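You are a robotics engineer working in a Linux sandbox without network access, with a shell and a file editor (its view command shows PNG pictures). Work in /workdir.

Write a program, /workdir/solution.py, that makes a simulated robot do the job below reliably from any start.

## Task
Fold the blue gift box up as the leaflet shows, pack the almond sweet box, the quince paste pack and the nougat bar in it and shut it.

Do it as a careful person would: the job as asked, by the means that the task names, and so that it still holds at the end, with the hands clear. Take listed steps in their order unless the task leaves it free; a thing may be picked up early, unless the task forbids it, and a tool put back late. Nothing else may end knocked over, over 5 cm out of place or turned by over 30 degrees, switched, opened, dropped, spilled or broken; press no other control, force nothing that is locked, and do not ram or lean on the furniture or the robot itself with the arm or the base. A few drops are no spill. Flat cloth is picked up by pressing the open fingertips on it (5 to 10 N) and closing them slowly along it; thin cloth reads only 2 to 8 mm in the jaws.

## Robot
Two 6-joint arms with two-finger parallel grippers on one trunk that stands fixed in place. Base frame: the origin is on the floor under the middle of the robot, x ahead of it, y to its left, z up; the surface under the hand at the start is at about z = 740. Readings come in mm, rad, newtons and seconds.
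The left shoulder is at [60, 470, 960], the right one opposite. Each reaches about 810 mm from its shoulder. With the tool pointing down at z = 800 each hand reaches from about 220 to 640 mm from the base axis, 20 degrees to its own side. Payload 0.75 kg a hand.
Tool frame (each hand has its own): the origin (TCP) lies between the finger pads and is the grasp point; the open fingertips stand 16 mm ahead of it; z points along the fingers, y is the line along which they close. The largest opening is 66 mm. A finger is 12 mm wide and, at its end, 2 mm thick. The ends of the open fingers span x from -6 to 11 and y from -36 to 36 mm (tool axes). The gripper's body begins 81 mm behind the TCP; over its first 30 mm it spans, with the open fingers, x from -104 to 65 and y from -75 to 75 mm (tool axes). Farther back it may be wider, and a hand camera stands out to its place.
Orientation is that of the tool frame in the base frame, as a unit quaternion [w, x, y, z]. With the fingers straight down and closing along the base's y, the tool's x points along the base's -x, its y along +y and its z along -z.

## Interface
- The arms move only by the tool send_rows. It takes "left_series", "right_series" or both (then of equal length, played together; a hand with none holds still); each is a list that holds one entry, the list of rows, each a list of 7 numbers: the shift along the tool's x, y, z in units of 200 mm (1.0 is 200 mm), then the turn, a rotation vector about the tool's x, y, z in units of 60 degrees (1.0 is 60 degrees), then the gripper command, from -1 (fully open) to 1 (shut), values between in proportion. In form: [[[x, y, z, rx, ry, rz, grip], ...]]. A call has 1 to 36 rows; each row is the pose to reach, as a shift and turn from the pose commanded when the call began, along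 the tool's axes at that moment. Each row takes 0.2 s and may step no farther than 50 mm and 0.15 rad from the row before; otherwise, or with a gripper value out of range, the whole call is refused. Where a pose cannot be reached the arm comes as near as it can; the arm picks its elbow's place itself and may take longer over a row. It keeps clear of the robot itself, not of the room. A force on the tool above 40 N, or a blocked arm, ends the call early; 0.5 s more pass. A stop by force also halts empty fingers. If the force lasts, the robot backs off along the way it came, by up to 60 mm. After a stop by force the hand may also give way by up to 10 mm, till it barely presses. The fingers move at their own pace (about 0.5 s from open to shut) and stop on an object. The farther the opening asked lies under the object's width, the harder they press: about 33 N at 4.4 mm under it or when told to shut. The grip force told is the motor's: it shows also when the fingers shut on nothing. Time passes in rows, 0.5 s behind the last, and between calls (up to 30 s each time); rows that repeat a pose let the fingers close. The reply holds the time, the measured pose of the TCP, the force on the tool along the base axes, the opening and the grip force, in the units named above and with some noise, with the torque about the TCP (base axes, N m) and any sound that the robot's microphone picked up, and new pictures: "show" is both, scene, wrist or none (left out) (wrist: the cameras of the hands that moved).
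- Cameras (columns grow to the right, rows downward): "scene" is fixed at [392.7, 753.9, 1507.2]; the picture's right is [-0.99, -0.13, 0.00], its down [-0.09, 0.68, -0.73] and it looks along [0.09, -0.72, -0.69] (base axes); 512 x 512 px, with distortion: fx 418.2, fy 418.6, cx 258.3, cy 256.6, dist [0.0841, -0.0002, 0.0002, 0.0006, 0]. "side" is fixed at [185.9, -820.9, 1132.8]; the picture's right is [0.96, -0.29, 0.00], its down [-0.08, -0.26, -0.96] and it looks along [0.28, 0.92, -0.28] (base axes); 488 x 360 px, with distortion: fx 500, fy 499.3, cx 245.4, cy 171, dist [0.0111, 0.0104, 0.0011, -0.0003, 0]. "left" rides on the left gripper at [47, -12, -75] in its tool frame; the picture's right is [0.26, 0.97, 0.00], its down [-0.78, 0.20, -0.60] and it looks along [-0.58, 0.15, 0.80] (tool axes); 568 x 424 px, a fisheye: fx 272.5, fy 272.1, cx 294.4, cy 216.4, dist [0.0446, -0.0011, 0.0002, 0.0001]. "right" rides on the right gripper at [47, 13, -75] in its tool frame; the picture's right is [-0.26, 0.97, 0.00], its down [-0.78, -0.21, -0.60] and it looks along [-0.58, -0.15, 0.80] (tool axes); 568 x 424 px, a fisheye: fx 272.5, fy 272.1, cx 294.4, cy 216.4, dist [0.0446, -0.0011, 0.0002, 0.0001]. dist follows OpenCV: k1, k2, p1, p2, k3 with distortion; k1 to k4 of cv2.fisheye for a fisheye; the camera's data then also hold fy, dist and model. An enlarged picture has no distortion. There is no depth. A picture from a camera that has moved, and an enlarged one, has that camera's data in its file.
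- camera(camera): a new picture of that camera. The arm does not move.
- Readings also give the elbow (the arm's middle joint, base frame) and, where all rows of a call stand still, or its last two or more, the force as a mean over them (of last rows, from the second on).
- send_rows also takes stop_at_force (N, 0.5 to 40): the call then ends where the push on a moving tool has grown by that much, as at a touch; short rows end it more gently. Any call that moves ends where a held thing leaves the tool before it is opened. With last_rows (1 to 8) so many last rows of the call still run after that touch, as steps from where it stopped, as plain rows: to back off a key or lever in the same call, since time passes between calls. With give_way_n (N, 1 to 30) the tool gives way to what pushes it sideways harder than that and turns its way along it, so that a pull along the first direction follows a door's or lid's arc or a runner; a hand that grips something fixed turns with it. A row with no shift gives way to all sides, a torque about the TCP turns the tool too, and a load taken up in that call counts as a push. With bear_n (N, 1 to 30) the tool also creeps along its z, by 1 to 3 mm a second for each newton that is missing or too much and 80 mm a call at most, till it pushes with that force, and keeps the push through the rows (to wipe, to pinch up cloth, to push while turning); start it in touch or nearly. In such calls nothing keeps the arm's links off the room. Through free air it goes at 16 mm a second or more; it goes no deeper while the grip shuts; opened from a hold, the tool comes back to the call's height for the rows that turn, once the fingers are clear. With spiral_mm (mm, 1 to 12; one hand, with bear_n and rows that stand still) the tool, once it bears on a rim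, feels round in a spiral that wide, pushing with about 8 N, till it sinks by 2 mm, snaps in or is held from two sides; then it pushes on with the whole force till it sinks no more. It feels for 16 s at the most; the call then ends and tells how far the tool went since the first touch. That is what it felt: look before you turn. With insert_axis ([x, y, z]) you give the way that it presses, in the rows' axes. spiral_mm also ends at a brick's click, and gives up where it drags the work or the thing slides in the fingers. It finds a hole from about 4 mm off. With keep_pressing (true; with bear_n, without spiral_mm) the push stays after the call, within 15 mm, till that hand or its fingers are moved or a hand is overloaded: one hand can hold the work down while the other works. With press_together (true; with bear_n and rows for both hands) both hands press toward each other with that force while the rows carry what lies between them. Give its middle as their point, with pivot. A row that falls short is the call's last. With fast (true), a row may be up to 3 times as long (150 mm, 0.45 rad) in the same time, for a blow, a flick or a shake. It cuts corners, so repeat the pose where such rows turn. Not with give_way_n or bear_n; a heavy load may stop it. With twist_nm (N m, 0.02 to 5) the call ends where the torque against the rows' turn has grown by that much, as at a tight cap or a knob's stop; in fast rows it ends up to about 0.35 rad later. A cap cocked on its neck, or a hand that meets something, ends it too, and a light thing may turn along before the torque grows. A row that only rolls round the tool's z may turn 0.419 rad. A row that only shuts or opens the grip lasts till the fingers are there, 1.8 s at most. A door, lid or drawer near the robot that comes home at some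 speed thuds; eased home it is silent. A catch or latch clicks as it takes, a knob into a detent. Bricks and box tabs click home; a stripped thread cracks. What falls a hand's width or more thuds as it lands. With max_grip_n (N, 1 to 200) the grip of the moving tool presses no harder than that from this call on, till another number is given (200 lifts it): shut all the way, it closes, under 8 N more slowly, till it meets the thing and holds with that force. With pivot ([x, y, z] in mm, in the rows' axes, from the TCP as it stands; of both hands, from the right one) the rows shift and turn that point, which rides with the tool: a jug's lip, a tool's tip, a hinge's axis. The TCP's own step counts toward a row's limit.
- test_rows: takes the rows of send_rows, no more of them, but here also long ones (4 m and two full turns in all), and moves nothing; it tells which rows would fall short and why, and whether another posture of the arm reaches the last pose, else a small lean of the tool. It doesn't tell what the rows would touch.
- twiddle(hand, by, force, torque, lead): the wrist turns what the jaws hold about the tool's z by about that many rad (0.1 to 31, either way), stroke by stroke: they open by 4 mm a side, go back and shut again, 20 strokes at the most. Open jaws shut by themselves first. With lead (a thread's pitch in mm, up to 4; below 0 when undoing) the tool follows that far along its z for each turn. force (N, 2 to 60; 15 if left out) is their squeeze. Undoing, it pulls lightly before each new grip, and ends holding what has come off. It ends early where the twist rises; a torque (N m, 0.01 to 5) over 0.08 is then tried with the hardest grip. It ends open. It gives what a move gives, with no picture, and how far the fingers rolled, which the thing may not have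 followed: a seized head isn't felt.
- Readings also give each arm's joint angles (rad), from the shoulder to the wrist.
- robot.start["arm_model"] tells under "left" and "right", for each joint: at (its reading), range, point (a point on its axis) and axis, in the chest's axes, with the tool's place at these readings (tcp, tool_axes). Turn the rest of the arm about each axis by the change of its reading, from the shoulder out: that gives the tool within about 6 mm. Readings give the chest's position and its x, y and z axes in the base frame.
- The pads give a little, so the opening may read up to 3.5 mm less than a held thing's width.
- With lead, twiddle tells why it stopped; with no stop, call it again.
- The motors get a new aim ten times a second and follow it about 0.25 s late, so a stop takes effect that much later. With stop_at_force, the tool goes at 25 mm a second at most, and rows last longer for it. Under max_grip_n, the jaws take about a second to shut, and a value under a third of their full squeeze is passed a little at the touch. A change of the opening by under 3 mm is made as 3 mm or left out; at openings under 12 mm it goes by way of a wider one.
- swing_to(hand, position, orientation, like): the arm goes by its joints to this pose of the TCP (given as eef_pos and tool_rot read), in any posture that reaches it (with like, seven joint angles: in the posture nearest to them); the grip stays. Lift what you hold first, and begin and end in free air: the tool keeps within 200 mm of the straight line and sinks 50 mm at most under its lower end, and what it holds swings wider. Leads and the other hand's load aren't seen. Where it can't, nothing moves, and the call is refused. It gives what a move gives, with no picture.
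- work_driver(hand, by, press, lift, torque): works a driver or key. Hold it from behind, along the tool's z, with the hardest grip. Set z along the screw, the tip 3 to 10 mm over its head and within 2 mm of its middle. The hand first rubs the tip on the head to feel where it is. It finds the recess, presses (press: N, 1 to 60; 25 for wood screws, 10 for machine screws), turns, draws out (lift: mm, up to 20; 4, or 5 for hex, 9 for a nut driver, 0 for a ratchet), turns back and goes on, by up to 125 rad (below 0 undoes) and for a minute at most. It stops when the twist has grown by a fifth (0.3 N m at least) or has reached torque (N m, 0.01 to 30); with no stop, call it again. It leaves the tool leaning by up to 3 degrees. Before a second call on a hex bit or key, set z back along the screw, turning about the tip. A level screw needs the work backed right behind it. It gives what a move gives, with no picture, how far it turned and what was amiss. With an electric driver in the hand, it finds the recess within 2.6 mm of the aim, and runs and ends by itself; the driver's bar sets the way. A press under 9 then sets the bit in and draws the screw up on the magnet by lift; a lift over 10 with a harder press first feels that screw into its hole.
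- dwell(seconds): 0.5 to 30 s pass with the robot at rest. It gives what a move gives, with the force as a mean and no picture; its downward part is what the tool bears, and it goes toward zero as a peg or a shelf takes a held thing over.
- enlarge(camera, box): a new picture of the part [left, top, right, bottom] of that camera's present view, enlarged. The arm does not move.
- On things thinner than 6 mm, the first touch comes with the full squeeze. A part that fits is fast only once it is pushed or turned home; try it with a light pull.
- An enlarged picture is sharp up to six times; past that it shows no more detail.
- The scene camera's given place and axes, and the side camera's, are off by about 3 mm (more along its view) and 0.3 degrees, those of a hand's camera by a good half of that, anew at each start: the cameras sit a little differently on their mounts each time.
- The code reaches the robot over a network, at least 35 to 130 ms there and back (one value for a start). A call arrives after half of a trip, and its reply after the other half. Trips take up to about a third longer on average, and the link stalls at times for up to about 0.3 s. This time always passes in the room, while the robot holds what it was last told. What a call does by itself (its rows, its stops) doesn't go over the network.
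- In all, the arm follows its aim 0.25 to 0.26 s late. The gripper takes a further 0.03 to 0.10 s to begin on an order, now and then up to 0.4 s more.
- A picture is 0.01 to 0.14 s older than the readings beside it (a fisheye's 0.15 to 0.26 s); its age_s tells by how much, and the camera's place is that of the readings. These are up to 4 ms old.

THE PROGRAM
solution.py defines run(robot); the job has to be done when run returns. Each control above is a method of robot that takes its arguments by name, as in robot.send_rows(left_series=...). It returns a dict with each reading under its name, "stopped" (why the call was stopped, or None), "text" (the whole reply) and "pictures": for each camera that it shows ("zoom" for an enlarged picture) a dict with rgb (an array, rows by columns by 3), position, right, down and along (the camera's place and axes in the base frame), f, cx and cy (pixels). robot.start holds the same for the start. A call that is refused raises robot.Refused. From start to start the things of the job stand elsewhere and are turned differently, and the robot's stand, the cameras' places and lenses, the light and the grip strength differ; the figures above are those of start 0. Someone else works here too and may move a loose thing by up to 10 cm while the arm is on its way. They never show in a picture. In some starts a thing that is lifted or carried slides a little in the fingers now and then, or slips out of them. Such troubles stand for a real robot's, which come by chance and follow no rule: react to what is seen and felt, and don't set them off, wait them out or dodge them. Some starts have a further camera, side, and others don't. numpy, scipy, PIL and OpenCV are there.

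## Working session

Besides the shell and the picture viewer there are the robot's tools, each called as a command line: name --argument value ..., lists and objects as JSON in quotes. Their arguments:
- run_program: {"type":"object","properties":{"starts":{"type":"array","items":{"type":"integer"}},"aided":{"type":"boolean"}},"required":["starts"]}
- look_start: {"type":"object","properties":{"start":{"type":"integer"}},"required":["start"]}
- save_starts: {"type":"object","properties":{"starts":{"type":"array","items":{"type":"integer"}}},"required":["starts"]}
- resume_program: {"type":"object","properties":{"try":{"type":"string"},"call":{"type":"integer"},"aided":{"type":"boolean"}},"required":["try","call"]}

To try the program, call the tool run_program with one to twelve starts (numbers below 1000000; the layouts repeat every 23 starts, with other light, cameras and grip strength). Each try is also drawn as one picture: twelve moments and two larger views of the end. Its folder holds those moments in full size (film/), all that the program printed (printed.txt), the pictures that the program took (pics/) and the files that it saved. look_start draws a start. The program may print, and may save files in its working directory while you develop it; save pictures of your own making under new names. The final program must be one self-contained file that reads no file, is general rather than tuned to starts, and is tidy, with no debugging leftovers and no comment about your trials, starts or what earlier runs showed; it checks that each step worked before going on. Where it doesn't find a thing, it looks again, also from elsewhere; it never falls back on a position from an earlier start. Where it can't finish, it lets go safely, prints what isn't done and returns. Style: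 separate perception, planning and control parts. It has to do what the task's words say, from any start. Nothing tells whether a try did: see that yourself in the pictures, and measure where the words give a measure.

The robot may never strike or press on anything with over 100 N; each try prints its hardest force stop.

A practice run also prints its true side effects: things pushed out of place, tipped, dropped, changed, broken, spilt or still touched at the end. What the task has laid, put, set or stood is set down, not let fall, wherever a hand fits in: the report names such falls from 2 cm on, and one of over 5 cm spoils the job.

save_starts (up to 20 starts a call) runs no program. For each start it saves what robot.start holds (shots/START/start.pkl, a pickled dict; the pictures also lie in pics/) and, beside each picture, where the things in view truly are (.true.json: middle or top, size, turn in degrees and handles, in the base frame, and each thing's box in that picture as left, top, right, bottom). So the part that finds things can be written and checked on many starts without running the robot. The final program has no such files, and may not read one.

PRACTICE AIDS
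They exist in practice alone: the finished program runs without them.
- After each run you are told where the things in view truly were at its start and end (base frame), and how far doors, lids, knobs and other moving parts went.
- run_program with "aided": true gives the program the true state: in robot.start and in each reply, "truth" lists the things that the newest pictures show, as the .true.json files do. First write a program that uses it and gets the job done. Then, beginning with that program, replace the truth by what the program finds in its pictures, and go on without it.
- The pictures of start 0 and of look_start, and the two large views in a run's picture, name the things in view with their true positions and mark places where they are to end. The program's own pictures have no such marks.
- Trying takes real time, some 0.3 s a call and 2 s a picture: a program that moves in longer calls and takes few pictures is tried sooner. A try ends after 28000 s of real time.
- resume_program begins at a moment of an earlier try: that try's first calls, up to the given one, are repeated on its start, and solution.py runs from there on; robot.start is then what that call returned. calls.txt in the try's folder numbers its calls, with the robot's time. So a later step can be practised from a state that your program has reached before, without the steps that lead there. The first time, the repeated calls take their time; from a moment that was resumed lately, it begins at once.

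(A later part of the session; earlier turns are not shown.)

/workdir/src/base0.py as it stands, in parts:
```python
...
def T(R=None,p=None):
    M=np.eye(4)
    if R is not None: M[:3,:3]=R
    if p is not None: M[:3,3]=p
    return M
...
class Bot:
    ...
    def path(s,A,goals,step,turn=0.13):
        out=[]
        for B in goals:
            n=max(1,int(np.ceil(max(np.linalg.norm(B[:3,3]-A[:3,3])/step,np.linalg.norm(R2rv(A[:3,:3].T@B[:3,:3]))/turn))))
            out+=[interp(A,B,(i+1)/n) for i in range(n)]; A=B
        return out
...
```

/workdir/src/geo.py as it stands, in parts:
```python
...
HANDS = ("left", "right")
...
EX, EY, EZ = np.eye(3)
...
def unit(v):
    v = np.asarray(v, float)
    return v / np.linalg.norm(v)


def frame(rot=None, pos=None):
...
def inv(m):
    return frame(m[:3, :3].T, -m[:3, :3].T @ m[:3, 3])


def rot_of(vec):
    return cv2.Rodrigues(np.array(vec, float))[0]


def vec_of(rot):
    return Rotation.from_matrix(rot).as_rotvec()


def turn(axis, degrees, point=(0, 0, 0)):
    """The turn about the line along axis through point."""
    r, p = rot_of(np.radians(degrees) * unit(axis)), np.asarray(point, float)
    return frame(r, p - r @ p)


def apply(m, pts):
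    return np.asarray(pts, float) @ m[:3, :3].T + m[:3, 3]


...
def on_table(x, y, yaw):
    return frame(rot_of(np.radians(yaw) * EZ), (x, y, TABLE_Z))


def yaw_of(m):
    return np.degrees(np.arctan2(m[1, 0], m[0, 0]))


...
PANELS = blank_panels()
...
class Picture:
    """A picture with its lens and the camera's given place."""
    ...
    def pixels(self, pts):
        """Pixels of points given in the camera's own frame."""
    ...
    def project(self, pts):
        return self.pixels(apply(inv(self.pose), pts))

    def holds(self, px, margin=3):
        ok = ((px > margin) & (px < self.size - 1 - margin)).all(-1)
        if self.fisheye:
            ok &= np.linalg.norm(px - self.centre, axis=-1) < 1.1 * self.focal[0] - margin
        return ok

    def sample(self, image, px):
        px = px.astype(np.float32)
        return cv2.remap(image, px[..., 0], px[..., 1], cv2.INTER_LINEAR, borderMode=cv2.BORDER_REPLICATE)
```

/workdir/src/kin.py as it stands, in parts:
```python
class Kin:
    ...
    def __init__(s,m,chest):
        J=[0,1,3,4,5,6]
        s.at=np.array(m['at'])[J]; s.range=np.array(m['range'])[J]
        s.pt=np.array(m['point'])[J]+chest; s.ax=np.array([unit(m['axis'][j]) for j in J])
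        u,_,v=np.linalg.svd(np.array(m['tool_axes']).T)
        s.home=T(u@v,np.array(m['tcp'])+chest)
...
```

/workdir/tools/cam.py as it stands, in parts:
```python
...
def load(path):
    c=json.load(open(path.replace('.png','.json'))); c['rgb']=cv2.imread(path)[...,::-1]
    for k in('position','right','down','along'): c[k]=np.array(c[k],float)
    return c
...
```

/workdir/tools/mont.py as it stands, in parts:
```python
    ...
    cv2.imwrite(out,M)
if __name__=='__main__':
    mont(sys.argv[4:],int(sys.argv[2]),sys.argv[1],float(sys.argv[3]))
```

View /workdir/view/a.png

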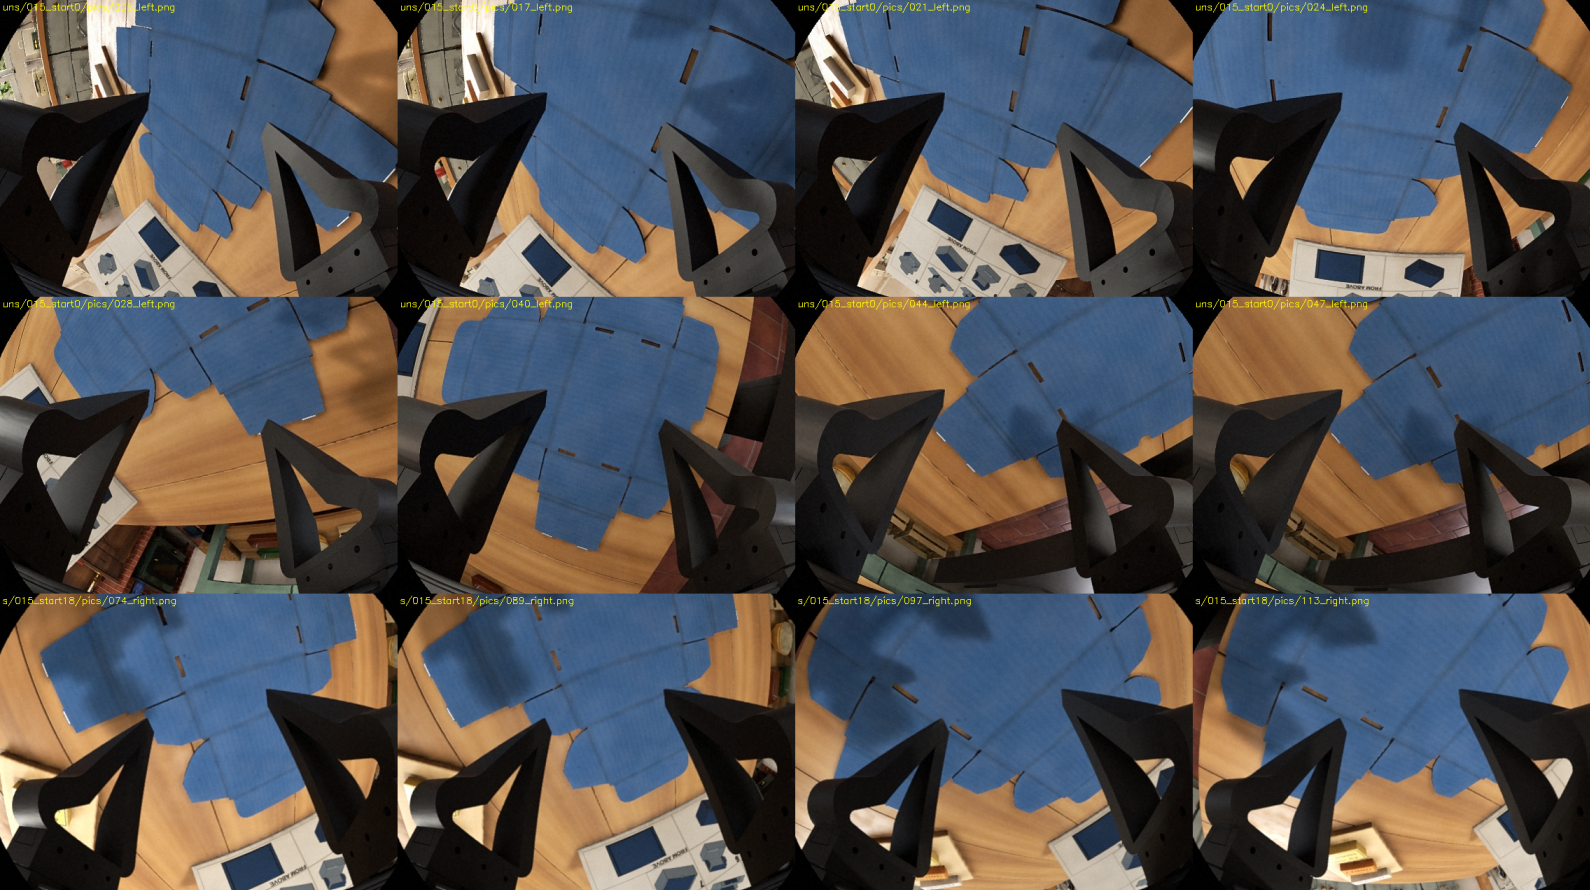

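```bash
cd /workdir; cat > tools/calib0.py <<'EOF'
import sys,pickle; sys.path.insert(0,'src')
from geo import *
np.set_printoptions(precision=2,suppress=True,linewidth=200)
def outline_points(step=4):
    """points on free edges of flat blank with outward normals"""
    S=4; m=np.zeros((600*S,600*S),np.uint8)
    for n,(p,_,_,o) in PANELS.items(): cv2.fillPoly(m,[np.round((o+300)*S*16).astype(np.int32)],1,shift=4)
    P=[];N=[]
    for n,(p,_,_,o) in PANELS.items():
        area=np.sum(o[:,0]*np.roll(o[:,1],-1)-o[:,1]*np.roll(o[:,0],-1))
        for a,b in zip(o,np.roll(o,-1,0)):
            L=np.linalg.norm(b-a)
            if L<5: continue
            t=(b-a)/L; nn=np.array([t[1],-t[0]])*np.sign(area); k=max(1,int(L/step))
            for s in (np.arange(k)+.5)/k:
                x=a+s*(b-a)
                if any(m[int((x[1]+d*nn[1]+300)*S),int((x[0]+d*nn[0]+300)*S)] for d in(1,2,3.5)): continue
                if 'inner' in n and abs(x[1])>219 and 16<abs(x[0])<43: continue
                P.append([*x,3]);N.append([*nn,0])
    for su in(1,-1):
        for sv in(1,-1):
            for u in np.linspace(20,39.4,6):
                P+= [[su*u,sv*79.7,3],[su*u,sv*84.3,3]]; N+=[[0,sv,0],[0,-sv,0]]
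            P+=[[su*17.7,sv*82,3],[su*41.7,sv*82,3]]; N+=[[su,0,0],[-su,0,0]]
    return np.array(P),np.array(N,float)
EP,EN=outline_points()
def edges(pic,M,reach,mask):
    """M: box->camera"""
    blue=pic.rgb[...,2].astype(np.float32)-pic.rgb[...,0]
    px=pic.pixels(apply(M,EP)); tan=pic.pixels(apply(M,EP+np.cross(EZ,EN)*0.5))-px
    n=np.stack([tan[:,1],-tan[:,0]],-1); n/=np.linalg.norm(n,axis=1)[:,None]
    n*=np.sign(((pic.pixels(apply(M,EP+EN*.5))-px)*n).sum(1))[:,None]
    t=np.arange(-reach-3,reach+3.01,0.5)
    line=px[:,None]+t[None,:,None]*n[:,None]
    v=np.clip(pic.sample(blue,line),0,None); hid=pic.sample(mask,line)>0.01
    ins=v[:,:-12]; mid=v[:,6:-6]; nxt=v[:,7:-5]; tt=t[6:-6]
    cross=(ins>25)&(mid>=ins/2)&(nxt<v[:,1:-11]/2)&~hid[:,12:]&~hid[:,:-12]
    k=np.argmin(np.where(cross,np.abs(tt),1e9),1); i=np.arange(len(k))
    ok=cross[i,k]&pic.holds(px,6)
    a=mid[i,k]-ins[i,k]/2; b=nxt[i,k]-v[:,1:-11][i,k]/2
    d=tt[k]+0.5*a/np.maximum(a-b,1e-6)
    return ok,px+d[:,None]*n,n
def twist(x): return frame(rot_of(x[3:]/100),x[:3])
def fit(pic,M,mask,reaches=(30,24,18,12,8,5,3,3,2)):
    for reach in reaches:
        ok,tgt,n=edges(pic,M,reach,mask); P=EP[ok];tgt=tgt[ok];n=n[ok]
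        for it in range(4):
            f=lambda x:((pic.pixels(apply(twist(x)@M,P))-tgt)*n).sum(1)
            r=f(np.zeros(6)); J=np.stack([(f(e*.01)-r)/.01 for e in np.eye(6)],1)
            w=1/(1+(r/max(.5,reach/4))**2)**2
            H=J.T@(J*w[:,None]); M=twist(-np.linalg.solve(H+np.eye(6)*reach*0.05,J.T@(w*r)))@M
    return M,ok,r,H
def finger_mask(pics):
    m=np.max([p.rgb.max(-1) for p in pics],0); b=np.max([p.rgb[...,2].astype(int)-p.rgb[...,0] for p in pics],0); r=np.max([p.rgb[...,0].astype(int)-p.rgb[...,2] for p in pics],0)
    return cv2.dilate(((b<30)&(r<40)).astype(np.uint8),np.ones((5,5))).astype(np.float32)
if __name__=='__main__':
  out={}
  for run in('015_start0','015_start18'):
    am,tr,log=pickle.load(open(f'runs/{run}/log.pkl','rb'))
    t=tr[0]; B=on_table(t['centre'][0],t['centre'][1],t['yaw']+90)
    for h in HANDS:
        L=[l for l in log if l['h']==h]; pics=[Picture(l['pic']) for l in L]; mask=finger_mask(pics)
        E=np.eye(4)
        for i,(l,p) in enumerate(zip(L,pics)):
            best=None
            for E0 in(np.eye(4),E):
                C=l['meas']@E0@inv(l['meas'])@p.pose
                M,ok,r,H=fit(p,inv(C)@B,mask); sc=(np.abs(r)<1).sum()
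                if best is None or sc>best[0]: best=(sc,M,ok,r,H)
            sc,M,ok,r,H=best
            C=B@inv(M); E=inv(l['meas'])@C@inv(p.pose)@l['meas']
            l['M']=M; l['H']=H; l['n']=sc; l['res']=(ok,r); l['mount']=inv(l['meas'])@p.pose; l['B']=B
            print(run,h,i,sc,ok.sum(),'rms %.2f'%np.sqrt(np.mean(r[np.abs(r)<1.5]**2)),'E tool',E[:3,3],np.degrees(vec_of(E[:3,:3])),'world dp',l['meas'][:3,:3]@E[:3,3])
            if i in(0,9):
                im=cv2.resize(p.rgb[...,::-1],None,fx=2,fy=2); 
                for q,o in zip(p.pixels(apply(M,EP)),ok): cv2.circle(im,tuple(np.round(q*2+.5).astype(int)),1,(0,255,0) if o else (0,0,255),-1)
                cv2.imwrite(f'view/fit_{run}_{h}_{i}.png',im)
    out[run]=(am,[{k:v for k,v in l.items() if k!='pic'} for l in log])
  pickle.dump(out,open('view/calib0.pkl','wb'))
EOF
python3 tools/calib0.py
```

```text
015_start0 left 0 295 313 rms 0.44 E tool [-4.92 -0.93 -4.05] [1.1  0.31 1.51] world dp [4.52 2.09 4.08]
015_start0 left 1 284 306 rms 0.45 E tool [-5.41 -0.74 -3.88] [1.11 0.26 1.5 ] world dp [5.   2.14 3.91]
015_start0 left 2 282 303 rms 0.44 E tool [-5.23 -0.86 -3.92] [1.13 0.27 1.52] world dp [4.83 2.03 4.  ]
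015_start0 left 3 209 230 rms 0.48 E tool [-3.95 -0.81 -3.69] [0.88 0.59 1.49] world dp [3.79 1.67 3.56]
015_start0 left 4 219 246 rms 0.48 E tool [-2.82  2.37 -2.16] [0.46 0.79 1.41] world dp [2.41 3.02 1.82]
015_start0 left 5 202 219 rms 0.48 E tool [-2.21  4.16 -2.23] [-0.62  0.84  1.66] world dp [2.05 4.04 2.58]
015_start0 left 6 160 181 rms 0.54 E tool [-5.07  1.52 -2.23] [-0.95  0.48  1.65] world dp [1.93 4.91 2.26]
015_start0 left 7 250 274 rms 0.49 E tool [-4.07 -2.24 -3.02] [-1.11 -0.55  1.52] world dp [1.42 5.14 1.51]
015_start0 left 8 241 264 rms 0.49 E tool [-4.06 -2.29 -3.04] [-1.12 -0.55  1.5 ] world dp [1.5  5.13 1.56]
015_start0 left 9 247 269 rms 0.49 E tool [-4.21 -2.3  -3.02] [-1.14 -0.54  1.49] world dp [1.52 5.25 1.48]
015_start0 left 10 125 140 rms 0.44 E tool [-2.22 -4.6  -2.12] [-0.74 -1.33  1.66] world dp [1.82 4.53 2.6 ]
015_start0 left 11 128 147 rms 0.43 E tool [-1.92 -4.87 -1.66] [-0.73 -1.41  1.63] world dp [2.04 4.61 2.18]
015_start0 left 12 136 149 rms 0.52 E tool [-1.99 -3.61 -2.45] [-0.3  -1.21  1.89] world dp [0.95 3.79 2.77]
015_start0 left 13 162 174 rms 0.43 E tool [-3.68 -2.3  -2.74] [-1.23 -0.5   1.53] world dp [1.84 4.25 2.21]
015_start0 left 14 168 186 rms 0.47 E tool [-3.55 -2.88 -2.96] [0.07 1.08 1.52] world dp [3.89 2.67 2.74]
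015_start0 left 15 224 241 rms 0.44 E tool [-3.4  -1.45 -5.26] [0.71 1.01 1.56] world dp [4.43 2.11 4.16]
015_start0 left 16 227 253 rms 0.49 E tool [ 0.81  4.07 -2.34] [0.58 0.78 1.99] world dp [2.2  3.12 2.84]
015_start0 left 17 225 242 rms 0.45 E tool [-2.27  3.25 -3.73] [0.   1.1  1.68] world dp [2.53 3.47 3.35]
015_start0 right 0 240 270 rms 0.48 E tool [ 0.7  -4.5  -8.24] [-1.02  2.13  4.51] world dp [ 0.31 -6.82  6.49]
015_start0 right 1 245 272 rms 0.46 E tool [ 0.94 -4.56 -8.26] [-1.03  2.13  4.52] world dp [ 0.04 -6.92  6.47]
015_start0 right 2 242 271 rms 0.47 E tool [ 0.72 -4.79 -8.22] [-1.04  2.12  4.5 ] world dp [ 0.25 -7.15  6.32]
015_start0 right 3 269 288 rms 0.43 E tool [ -0.17  -0.94 -10.71] [-1.56  1.83  4.91] world dp [ 2.42 -6.22  8.43]
015_start0 right 4 247 272 rms 0.43 E tool [-0.57 -3.98 -8.21] [-0.89  2.08  4.72] world dp [ 0.95 -6.69  6.17]
015_start0 right 5 252 273 rms 0.46 E tool [-0.29 -4.45 -8.11] [-0.87  2.11  4.71] world dp [ 0.52 -7.01  6.02]
015_start0 right 6 230 239 rms 0.47 E tool [-3.21 -1.48 -3.03] [1.04 1.83 4.95] world dp [ 1.64 -3.4   2.74]
015_start0 right 7 230 239 rms 0.44 E tool [-2.96 -1.72 -2.83] [1.1  1.82 4.87] world dp [ 1.28 -3.45  2.49]
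015_start0 right 8 222 227 rms 0.42 E tool [-3.44 -1.2  -2.8 ] [1.29 1.74 4.87] world dp [ 1.75 -3.36  2.6 ]
015_start0 right 9 213 220 rms 0.42 E tool [-3.38 -0.82 -2.61] [1.38 1.74 4.83] world dp [ 1.79 -3.06  2.51]
015_start0 right 10 208 218 rms 0.44 E tool [-3.35 -0.64 -2.55] [1.45 1.69 4.79] world dp [ 1.79 -2.97  2.47]
015_start0 right 11 162 184 rms 0.52 E tool [-0.17  5.69 -5.1 ] [ 2.15 -0.38  5.42] world dp [ 4.6  -4.42  4.22]
015_start0 right 12 152 178 rms 0.54 E tool [ 0.08  5.88 -5.1 ] [ 2.16 -0.43  5.42] world dp [ 4.88 -4.39  4.18]
015_start0 right 13 154 177 rms 0.49 E tool [-0.1   6.48 -4.66] [ 2.53 -0.48  5.6 ] world dp [ 5.37 -4.62  3.68]
015_start0 right 14 225 240 rms 0.43 E tool [-6.24  4.6  -5.07] [0.79 0.81 6.27] world dp [ 5.59 -6.37  3.75]
015_start0 right 15 252 260 rms 0.47 E tool [-2.42 -1.7  -5.76] [0.56 2.02 4.84] world dp [ 1.39 -4.09  4.82]
015_start0 right 16 253 261 rms 0.46 E tool [-2.24 -1.81 -5.65] [0.51 2.08 4.8 ] world dp [ 1.27 -4.01  4.75]
015_start0 right 17 190 205 rms 0.43 E tool [-3.7  -4.25 -2.74] [0.7  1.38 5.93] world dp [ 1.79 -5.77  1.66]
015_start18 left 0 260 300 rms 0.54 E tool [0.16 0.88 0.27] [ 0.37 -0.63  1.22] world dp [-0.07  0.45 -0.81]
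015_start18 left 1 260 301 rms 0.53 E tool [0.23 1.07 0.14] [ 0.35 -0.64  1.19] world dp [-0.14  0.68 -0.86]
015_start18 left 2 258 298 rms 0.53 E tool [0.25 0.97 0.43] [ 0.37 -0.64  1.2 ] world dp [-0.15  0.42 -1.  ]
015_start18 left 3 215 243 rms 0.45 E tool [0.49 0.82 0.15] [ 0.43 -0.49  1.15] world dp [-0.46  0.55 -0.64]
015_start18 left 4 195 236 rms 0.49 E tool [0.34 1.36 0.09] [ 0.3  -0.36  0.98] world dp [-0.15  1.22 -0.68]
015_start18 left 5 211 238 rms 0.50 E tool [1.14 0.74 0.5 ] [0.32 0.15 0.99] world dp [-1.09  0.78 -0.55]
015_start18 left 6 169 199 rms 0.47 E tool [ 0.39  1.84 -0.25] [0.15 0.13 0.88] world dp [-1.56  1.04 -0.33]
015_start18 left 7 263 289 rms 0.52 E tool [ 1.9   0.32 -0.67] [0.13 0.1  0.98] world dp [-0.48 -1.5   1.29]
015_start18 left 8 251 281 rms 0.52 E tool [ 2.04  0.2  -0.52] [0.15 0.08 0.95] world dp [-0.32 -1.68  1.25]
015_start18 left 9 275 301 rms 0.51 E tool [ 1.87  0.28 -0.54] [0.13 0.06 0.99] world dp [-0.42 -1.52  1.18]
015_start18 left 10 125 146 rms 0.50 E tool [-0.32  1.56  0.28] [-0.16 -0.03  1.2 ] world dp [-1.36 -0.73 -0.47]
015_start18 left 11 117 132 rms 0.32 E tool [-0.14  1.01  0.53] [-0.38 -0.17  1.11] world dp [-0.79 -0.51 -0.66]
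015_start18 left 12 125 146 rms 0.47 E tool [-0.17  1.19  0.51] [-0.31 -0.16  1.18] world dp [-0.94 -0.63 -0.65]
015_start18 left 13 167 179 rms 0.48 E tool [0.76 1.05 0.2 ] [-0.04  0.17  1.04] world dp [-0.98 -0.86 -0.14]
015_start18 left 14 161 188 rms 0.52 E tool [0.04 1.31 0.93] [ 0.59 -0.08  1.2 ] world dp [-0.81  0.12 -1.38]
015_start18 left 15 209 236 rms 0.49 E tool [ 0.17  1.46 -0.02] [ 0.84 -0.37  1.19] world dp [-0.37  1.16 -0.81]
015_start18 left 16 236 255 rms 0.42 E tool [2.19 1.15 0.6 ] [ 0.78 -0.29  1.34] world dp [-0.95  2.36 -0.09]
015_start18 left 17 228 242 rms 0.40 E tool [ 1.49  2.01 -0.06] [0.66 0.11 1.04] world dp [-1.49  2.01  0.07]
015_start18 right 0 236 258 rms 0.45 E tool [-1.74 -3.71 -4.1 ] [ 0.33  1.21 -2.85] world dp [ 2.14 -4.8   2.43]
015_start18 right 1 235 258 rms 0.44 E tool [-1.76 -3.73 -4.1 ] [ 0.32  1.22 -2.83] world dp [ 2.15 -4.84  2.42]
015_start18 right 2 239 257 rms 0.43 E tool [-1.58 -3.41 -4.23] [ 0.33  1.21 -2.83] world dp [ 1.99 -4.58  2.65]
015_start18 right 3 243 273 rms 0.48 E tool [-2.41 -1.73 -5.55] [-0.05  1.26 -2.59] world dp [ 3.36 -4.29  3.15]
015_start18 right 4 234 264 rms 0.40 E tool [-2.29 -3.88 -3.97] [ 0.3   1.21 -2.82] world dp [ 2.34 -5.04  2.27]
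015_start18 right 5 238 264 rms 0.42 E tool [-1.88 -3.8  -3.76] [ 0.32  1.19 -2.83] world dp [ 1.85 -4.9   2.17]
015_start18 right 6 205 223 rms 0.46 E tool [-2.88 -2.67 -1.01] [ 1.09  0.6  -2.87] world dp [ 1.16 -3.85  0.48]
015_start18 right 7 207 223 rms 0.45 E tool [-2.91 -2.57 -1.06] [ 1.12  0.6  -2.89] world dp [ 1.13 -3.82  0.58]
015_start18 right 8 208 216 rms 0.44 E tool [-3.01 -2.33 -0.79] [ 1.16  0.54 -2.87] world dp [ 1.19 -3.67  0.41]
015_start18 right 9 210 224 rms 0.44 E tool [-3.06 -2.33 -1.02] [ 1.21  0.43 -2.94] world dp [ 0.94 -3.82  0.59]
015_start18 right 10 206 223 rms 0.45 E tool [-3.34 -2.08 -0.8 ] [ 1.24  0.43 -2.95] world dp [ 1.26 -3.78  0.45]
015_start18 right 11 141 178 rms 0.58 E tool [-0.68  3.36 -1.64] [ 1.19 -1.05 -2.59] world dp [ 2.53 -2.56  1.19]
015_start18 right 12 149 181 rms 0.59 E tool [-0.64  3.05 -1.65] [ 1.08 -0.96 -2.68] world dp [ 2.27 -2.41  1.21]
015_start18 right 13 152 179 rms 0.54 E tool [-0.93  3.27 -1.81] [ 1.15 -0.99 -2.65] world dp [ 2.33 -2.78  1.29]
015_start18 right 14 186 203 rms 0.49 E tool [-3.64  1.36 -1.06] [ 1.22  0.18 -2.29] world dp [ 2.77 -2.92  0.11]
015_start18 right 15 214 234 rms 0.45 E tool [-2.65 -3.09 -2.36] [ 0.92  0.78 -2.88] world dp [ 1.35 -4.29  1.39]
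015_start18 right 16 214 229 rms 0.48 E tool [-2.3  -3.23 -2.44] [ 0.9   0.8  -2.87] world dp [ 1.04 -4.27  1.54]
015_start18 right 17 169 182 rms 0.33 E tool [-3.06 -3.99 -0.78] [ 0.81  0.64 -2.45] world dp [ 1.93 -4.7  -0.04]
```

```bash
cd /workdir; cat > tools/calib1.py <<'EOF'
import sys,pickle; sys.path.insert(0,'src')
from geo import *
from scipy.optimize import least_squares
np.set_printoptions(precision=2,suppress=True,linewidth=200)
J6=[0,1,3,4,5,6]
class Kin:
    def __init__(s,m):
        ch=np.array([0,0,960.])
        s.at=np.array(m['at'])[J6]; s.pt=np.array(m['point'])[J6]+ch; s.ax=np.array([unit(m['axis'][j]) for j in J6])
        u,_,v=np.linalg.svd(np.array(m['tool_axes']).T); s.home=frame(u@v,np.array(m['tcp'])+ch)
    def fk(s,q):
        M=np.eye(4); pts=[]; axs=[]
        for p,a,d in zip(s.pt,s.ax,q-s.at):
            pts.append(apply(M,p)); axs.append(M[:3,:3]@a); M=M@turn(a,np.degrees(d),p)
        return M@s.home,np.array(pts),np.array(axs)
def twist(x): return frame(rot_of(x[3:]/100),x[:3])
def untw(M): return np.r_[M[:3,3],100*vec_of(M[:3,:3])]
D=pickle.load(open('view/calib0.pkl','rb'))
if __name__=='__main__':
 for mode in('off','off+sag'):
  for run,(am,log) in D.items():
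    K={h:Kin(am[h]) for h in HANDS}
    def sag(h,q):
        M,p,a=K[h].fk(q); g=np.array([0,0,-1.])
        tq=lambda j,c,m:m*9.81e-3*np.cross(c-p[j],g)@a[j]
        hand=apply(M,[0,0,-120]); fore=(p[2]+p[4])/2; up=(p[1]+p[2])/2
        return np.array([0,tq(1,hand,1.2)+tq(1,fore,1.2)+tq(1,up,1.2),tq(2,hand,1.2)+tq(2,fore,1.2),tq(3,hand,1.2),tq(4,hand,1.2),0])
    def res(x,show=False):
        out=[]; Bx=on_table(x[0],x[1],x[2])
        for l in log:
            h=l['h']; k=3+18*HANDS.index(h); q=np.array(l['q'])[J6]
            dq=np.radians(x[k:k+6])+(np.radians(x[k+12:k+18])*sag(h,q) if 'sag' in mode else 0)
            C=K[h].fk(q+dq)[0]@inv(K[h].fk(q)[0])@l['meas']@l['mount']@twist(x[k+6:k+12])
            e=untw(inv(C)@Bx@inv(l['M'])); Lh=np.linalg.cholesky(np.linalg.inv(np.linalg.inv(l['H'])*4+np.eye(6)*0.01)).T
            out.append(Lh@e)
            if show:
                d=(Bx@inv(l['M'])@inv(l['mount']@twist(x[k+6:k+12])))[:3,3]-(C@inv(l['mount']@twist(x[k+6:k+12])))[:3,3]; dd.setdefault(h,[]).append(np.r_[d,np.degrees(e[3:]/100)])
        for k in(3,21): out+= [x[k:k+6]/5,x[k+6:k+9]/1.7,x[k+9:k+12]/0.3,x[k+12:k+18]/1]
        return np.concatenate(out)
    B=log[0]['B']; x0=np.r_[B[:2,3],yaw_of(B),np.zeros(36)]
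    s=least_squares(res,x0); x=s.x; dd={}; res(x,True)
    print(mode,run,'cost %.0f'%s.cost,'box',x[:3],x0[:3])
    for h,k in(('left',3),('right',21)): print('  ',h,'off',x[k:k+6],'mount',x[k+6:k+12],'sag',x[k+12:k+18],'\n      rms',np.sqrt(np.mean(np.array(dd[h])**2,0)))
EOF
python3 tools/calib1.py; python3 -c "
import pickle,numpy as np
am=pickle.load(open('view/calib0.pkl','rb'))['015_start0'][0]
for h in am: print(h,am[h])"
```

```text
off 015_start0 cost 86 box [374.63 130.9    0.75] [377. 130.   0.]
   left off [-0.6  -0.17  0.21  0.55  0.98 -1.83] mount [-0.13  2.07 -1.62 -0.14 -0.06 -0.03] sag [ 0. -0. -0. -0.  0. -0.] 
      rms [0.41 0.41 0.48 0.16 0.11 0.06]
   right off [-0.99 -0.16 -0.06  2.23  1.07  2.88] mount [ 0.48 -0.82 -2.8   0.23 -0.34 -0.25] sag [0. 0. 0. 0. 0. 0.] 
      rms [0.6  0.82 0.26 0.24 0.17 0.14]
off 015_start18 cost 67 box [346.66 142.79   2.61] [346. 144.   3.]
   left off [-0.02 -0.05 -0.13  0.36  0.02 -1.71] mount [ 1.4  -0.79  0.67  0.07 -0.18 -0.15] sag [ 0. -0. -0. -0. -0. -0.] 
      rms [0.51 0.46 0.58 0.15 0.13 0.11]
   right off [-0.69  0.16 -0.25  0.87  0.98 -3.25] mount [-0.63  0.55 -2.23 -0.23 -0.22 -0.17] sag [0. 0. 0. 0. 0. 0.] 
      rms [0.49 0.34 0.36 0.15 0.1  0.09]
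off+sag 015_start0 cost 77 box [374.6  130.4    0.65] [377. 130.   0.]
   left off [-0.54 -0.16  0.26  0.54  1.02 -1.87] mount [-0.22  2.19 -1.62 -0.13 -0.02 -0.01] sag [ 0.    0.01 -0.04 -0.21  0.05  0.  ] 
      rms [0.43 0.41 0.42 0.16 0.11 0.05]
   right off [-1.06 -0.89  3.78  2.31  1.07  2.88] mount [ 0.03 -1.08 -2.94  0.13 -0.26 -0.18] sag [-0.    0.05 -0.69  0.09  0.09  0.  ] 
      rms [0.52 0.74 0.33 0.2  0.17 0.14]
off+sag 015_start18 cost 54 box [347.16 142.03   2.55] [346. 144.   3.]
   left off [-0.04  0.07 -0.    0.44  0.16 -1.83] mount [ 1.21 -0.8   0.8  -0.   -0.07 -0.07] sag [-0.    0.01 -0.1  -0.15 -0.04  0.  ] 
      rms [0.31 0.41 0.46 0.13 0.11 0.09]
   right off [-0.78 -0.04  0.55  0.9   1.04 -3.29] mount [-0.83  0.59 -2.35 -0.26 -0.16 -0.12] sag [-0.    0.01 -0.13  0.1  -0.3   0.  ] 
      rms [0.46 0.3  0.39 0.13 0.11 0.1 ]
left {'at': [0.89675, 0.25098, 0.0, 1.45054, 0.0014, 1.46224, 0.89343], 'range': [[-3.05433, 3.05433], [-1.81514, 1.22173], [0.0, 0.0], [0.03491, 3.10669], [-3.05433, 3.05433], [-1.8326, 2.19911], [-3.05433, 3.05433]], 'point': [[60.0, 470.0, -48.1], [60.0, 470.0, 0.0], [60.0, 470.0, 0.0], [142.5, 366.7, 275.8], [266.2, 211.8, 249.8], [328.1, 134.3, 236.7], [326.6, 136.0, 132.0]], 'axis': [[0.0, 0.0, -1.0], [0.7813, 0.6241, 0.0], [0.0, 0.0, 0.0], [0.7813, 0.6241, 0.0], [-0.6188, 0.7747, 0.1303], [0.7812, 0.6242, -0.0014], [0.0149, -0.0164, 0.9998]], 'slides': [False, False, False, False, False, False, False], 'tcp': [325.2, 137.6, 37.0], 'tool_axes': [[-0.9999, 0.0024, 0.0141], [0.0026, 0.9999, 0.0163], [-0.0141, 0.0164, -0.9998]]}
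right {'at': [0.70511, 0.11851, 0.0, 1.42122, 0.00017, 1.62438, 0.70092], 'range': [[-3.05433, 3.05433], [-1.81514, 1.22173], [0.0, 0.0], [0.03491, 3.10669], [-3.05433, 3.05433], [-1.8326, 2.19911], [-3.05433, 3.05433]], 'point': [[60.0, -470.0, -48.0], [60.0, -470.0, 0.0], [60.0, -470.0, 0.0], [132.0, -408.7, 290.9], [284.3, -279.1, 297.1], [360.4, -214.4, 300.2], [358.6, -215.9, 195.5]], 'axis': [[0.0, 0.0, 1.0], [-0.6481, 0.7616, 0.0], [0.0, 0.0, 0.0], [-0.6481, 0.7616, 0.0], [0.7612, 0.6478, 0.0311], [-0.6481, 0.7616, 0.0001], [-0.0172, -0.0145, -0.9997]], 'slides': [False, False, False, False, False, False, False], 'tcp': [357.0, -217.3, 100.5], 'tool_axes': [[-0.9999, -0.0031, 0.0165], [-0.0034, 0.9999, -0.0144], [-0.0164, -0.0145, -0.9998]]}
```

View /workdir/view/fit_015_start0_right_9.png

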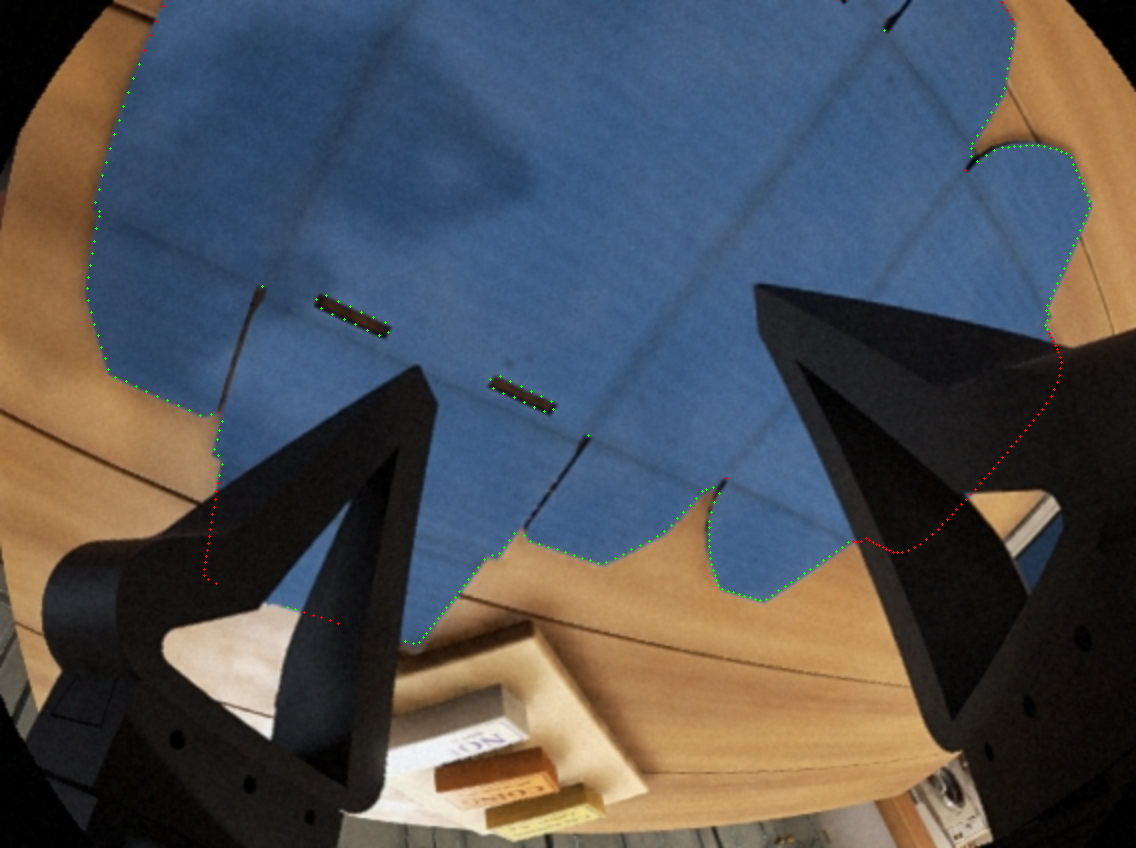

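```bash
cd /workdir
cat > tools/layouts.py <<'EOF'
import sys,pickle; sys.path.insert(0,'src')
from geo import *
ims=[]
for s in range(23):
    st=pickle.load(open(f'shots/{s}/start.pkl','rb')); p=Picture(st['pictures']['scene'])
    X,Y=np.meshgrid(np.arange(950,50,-3.),np.arange(650,-500,-3.),indexing='ij')
    px=p.project(np.stack([X,Y,0*X+740],-1)); im=p.sample(p.rgb,px)[...,::-1].copy(); im[~p.holds(px,0)]=0
    for x in(200,400,600,800): cv2.line(im,(0,(950-x)//3),(8,(950-x)//3),(0,255,255))
    cv2.line(im,(650//3,0),(650//3,300),(0,255,255))
    cv2.putText(im,str(s)+(' S' if 'side' in st['pictures'] else ''),(5,20),0,.7,(0,255,0),2); ims.append(im)
ims.append(0*ims[0]); ims.append(0*ims[0])
cv2.imwrite('view/a.png',np.vstack([np.hstack(ims[i:i+5]) for i in range(0,25,5)]))
EOF
python3 tools/layouts.py
```

```text
(no output)
```

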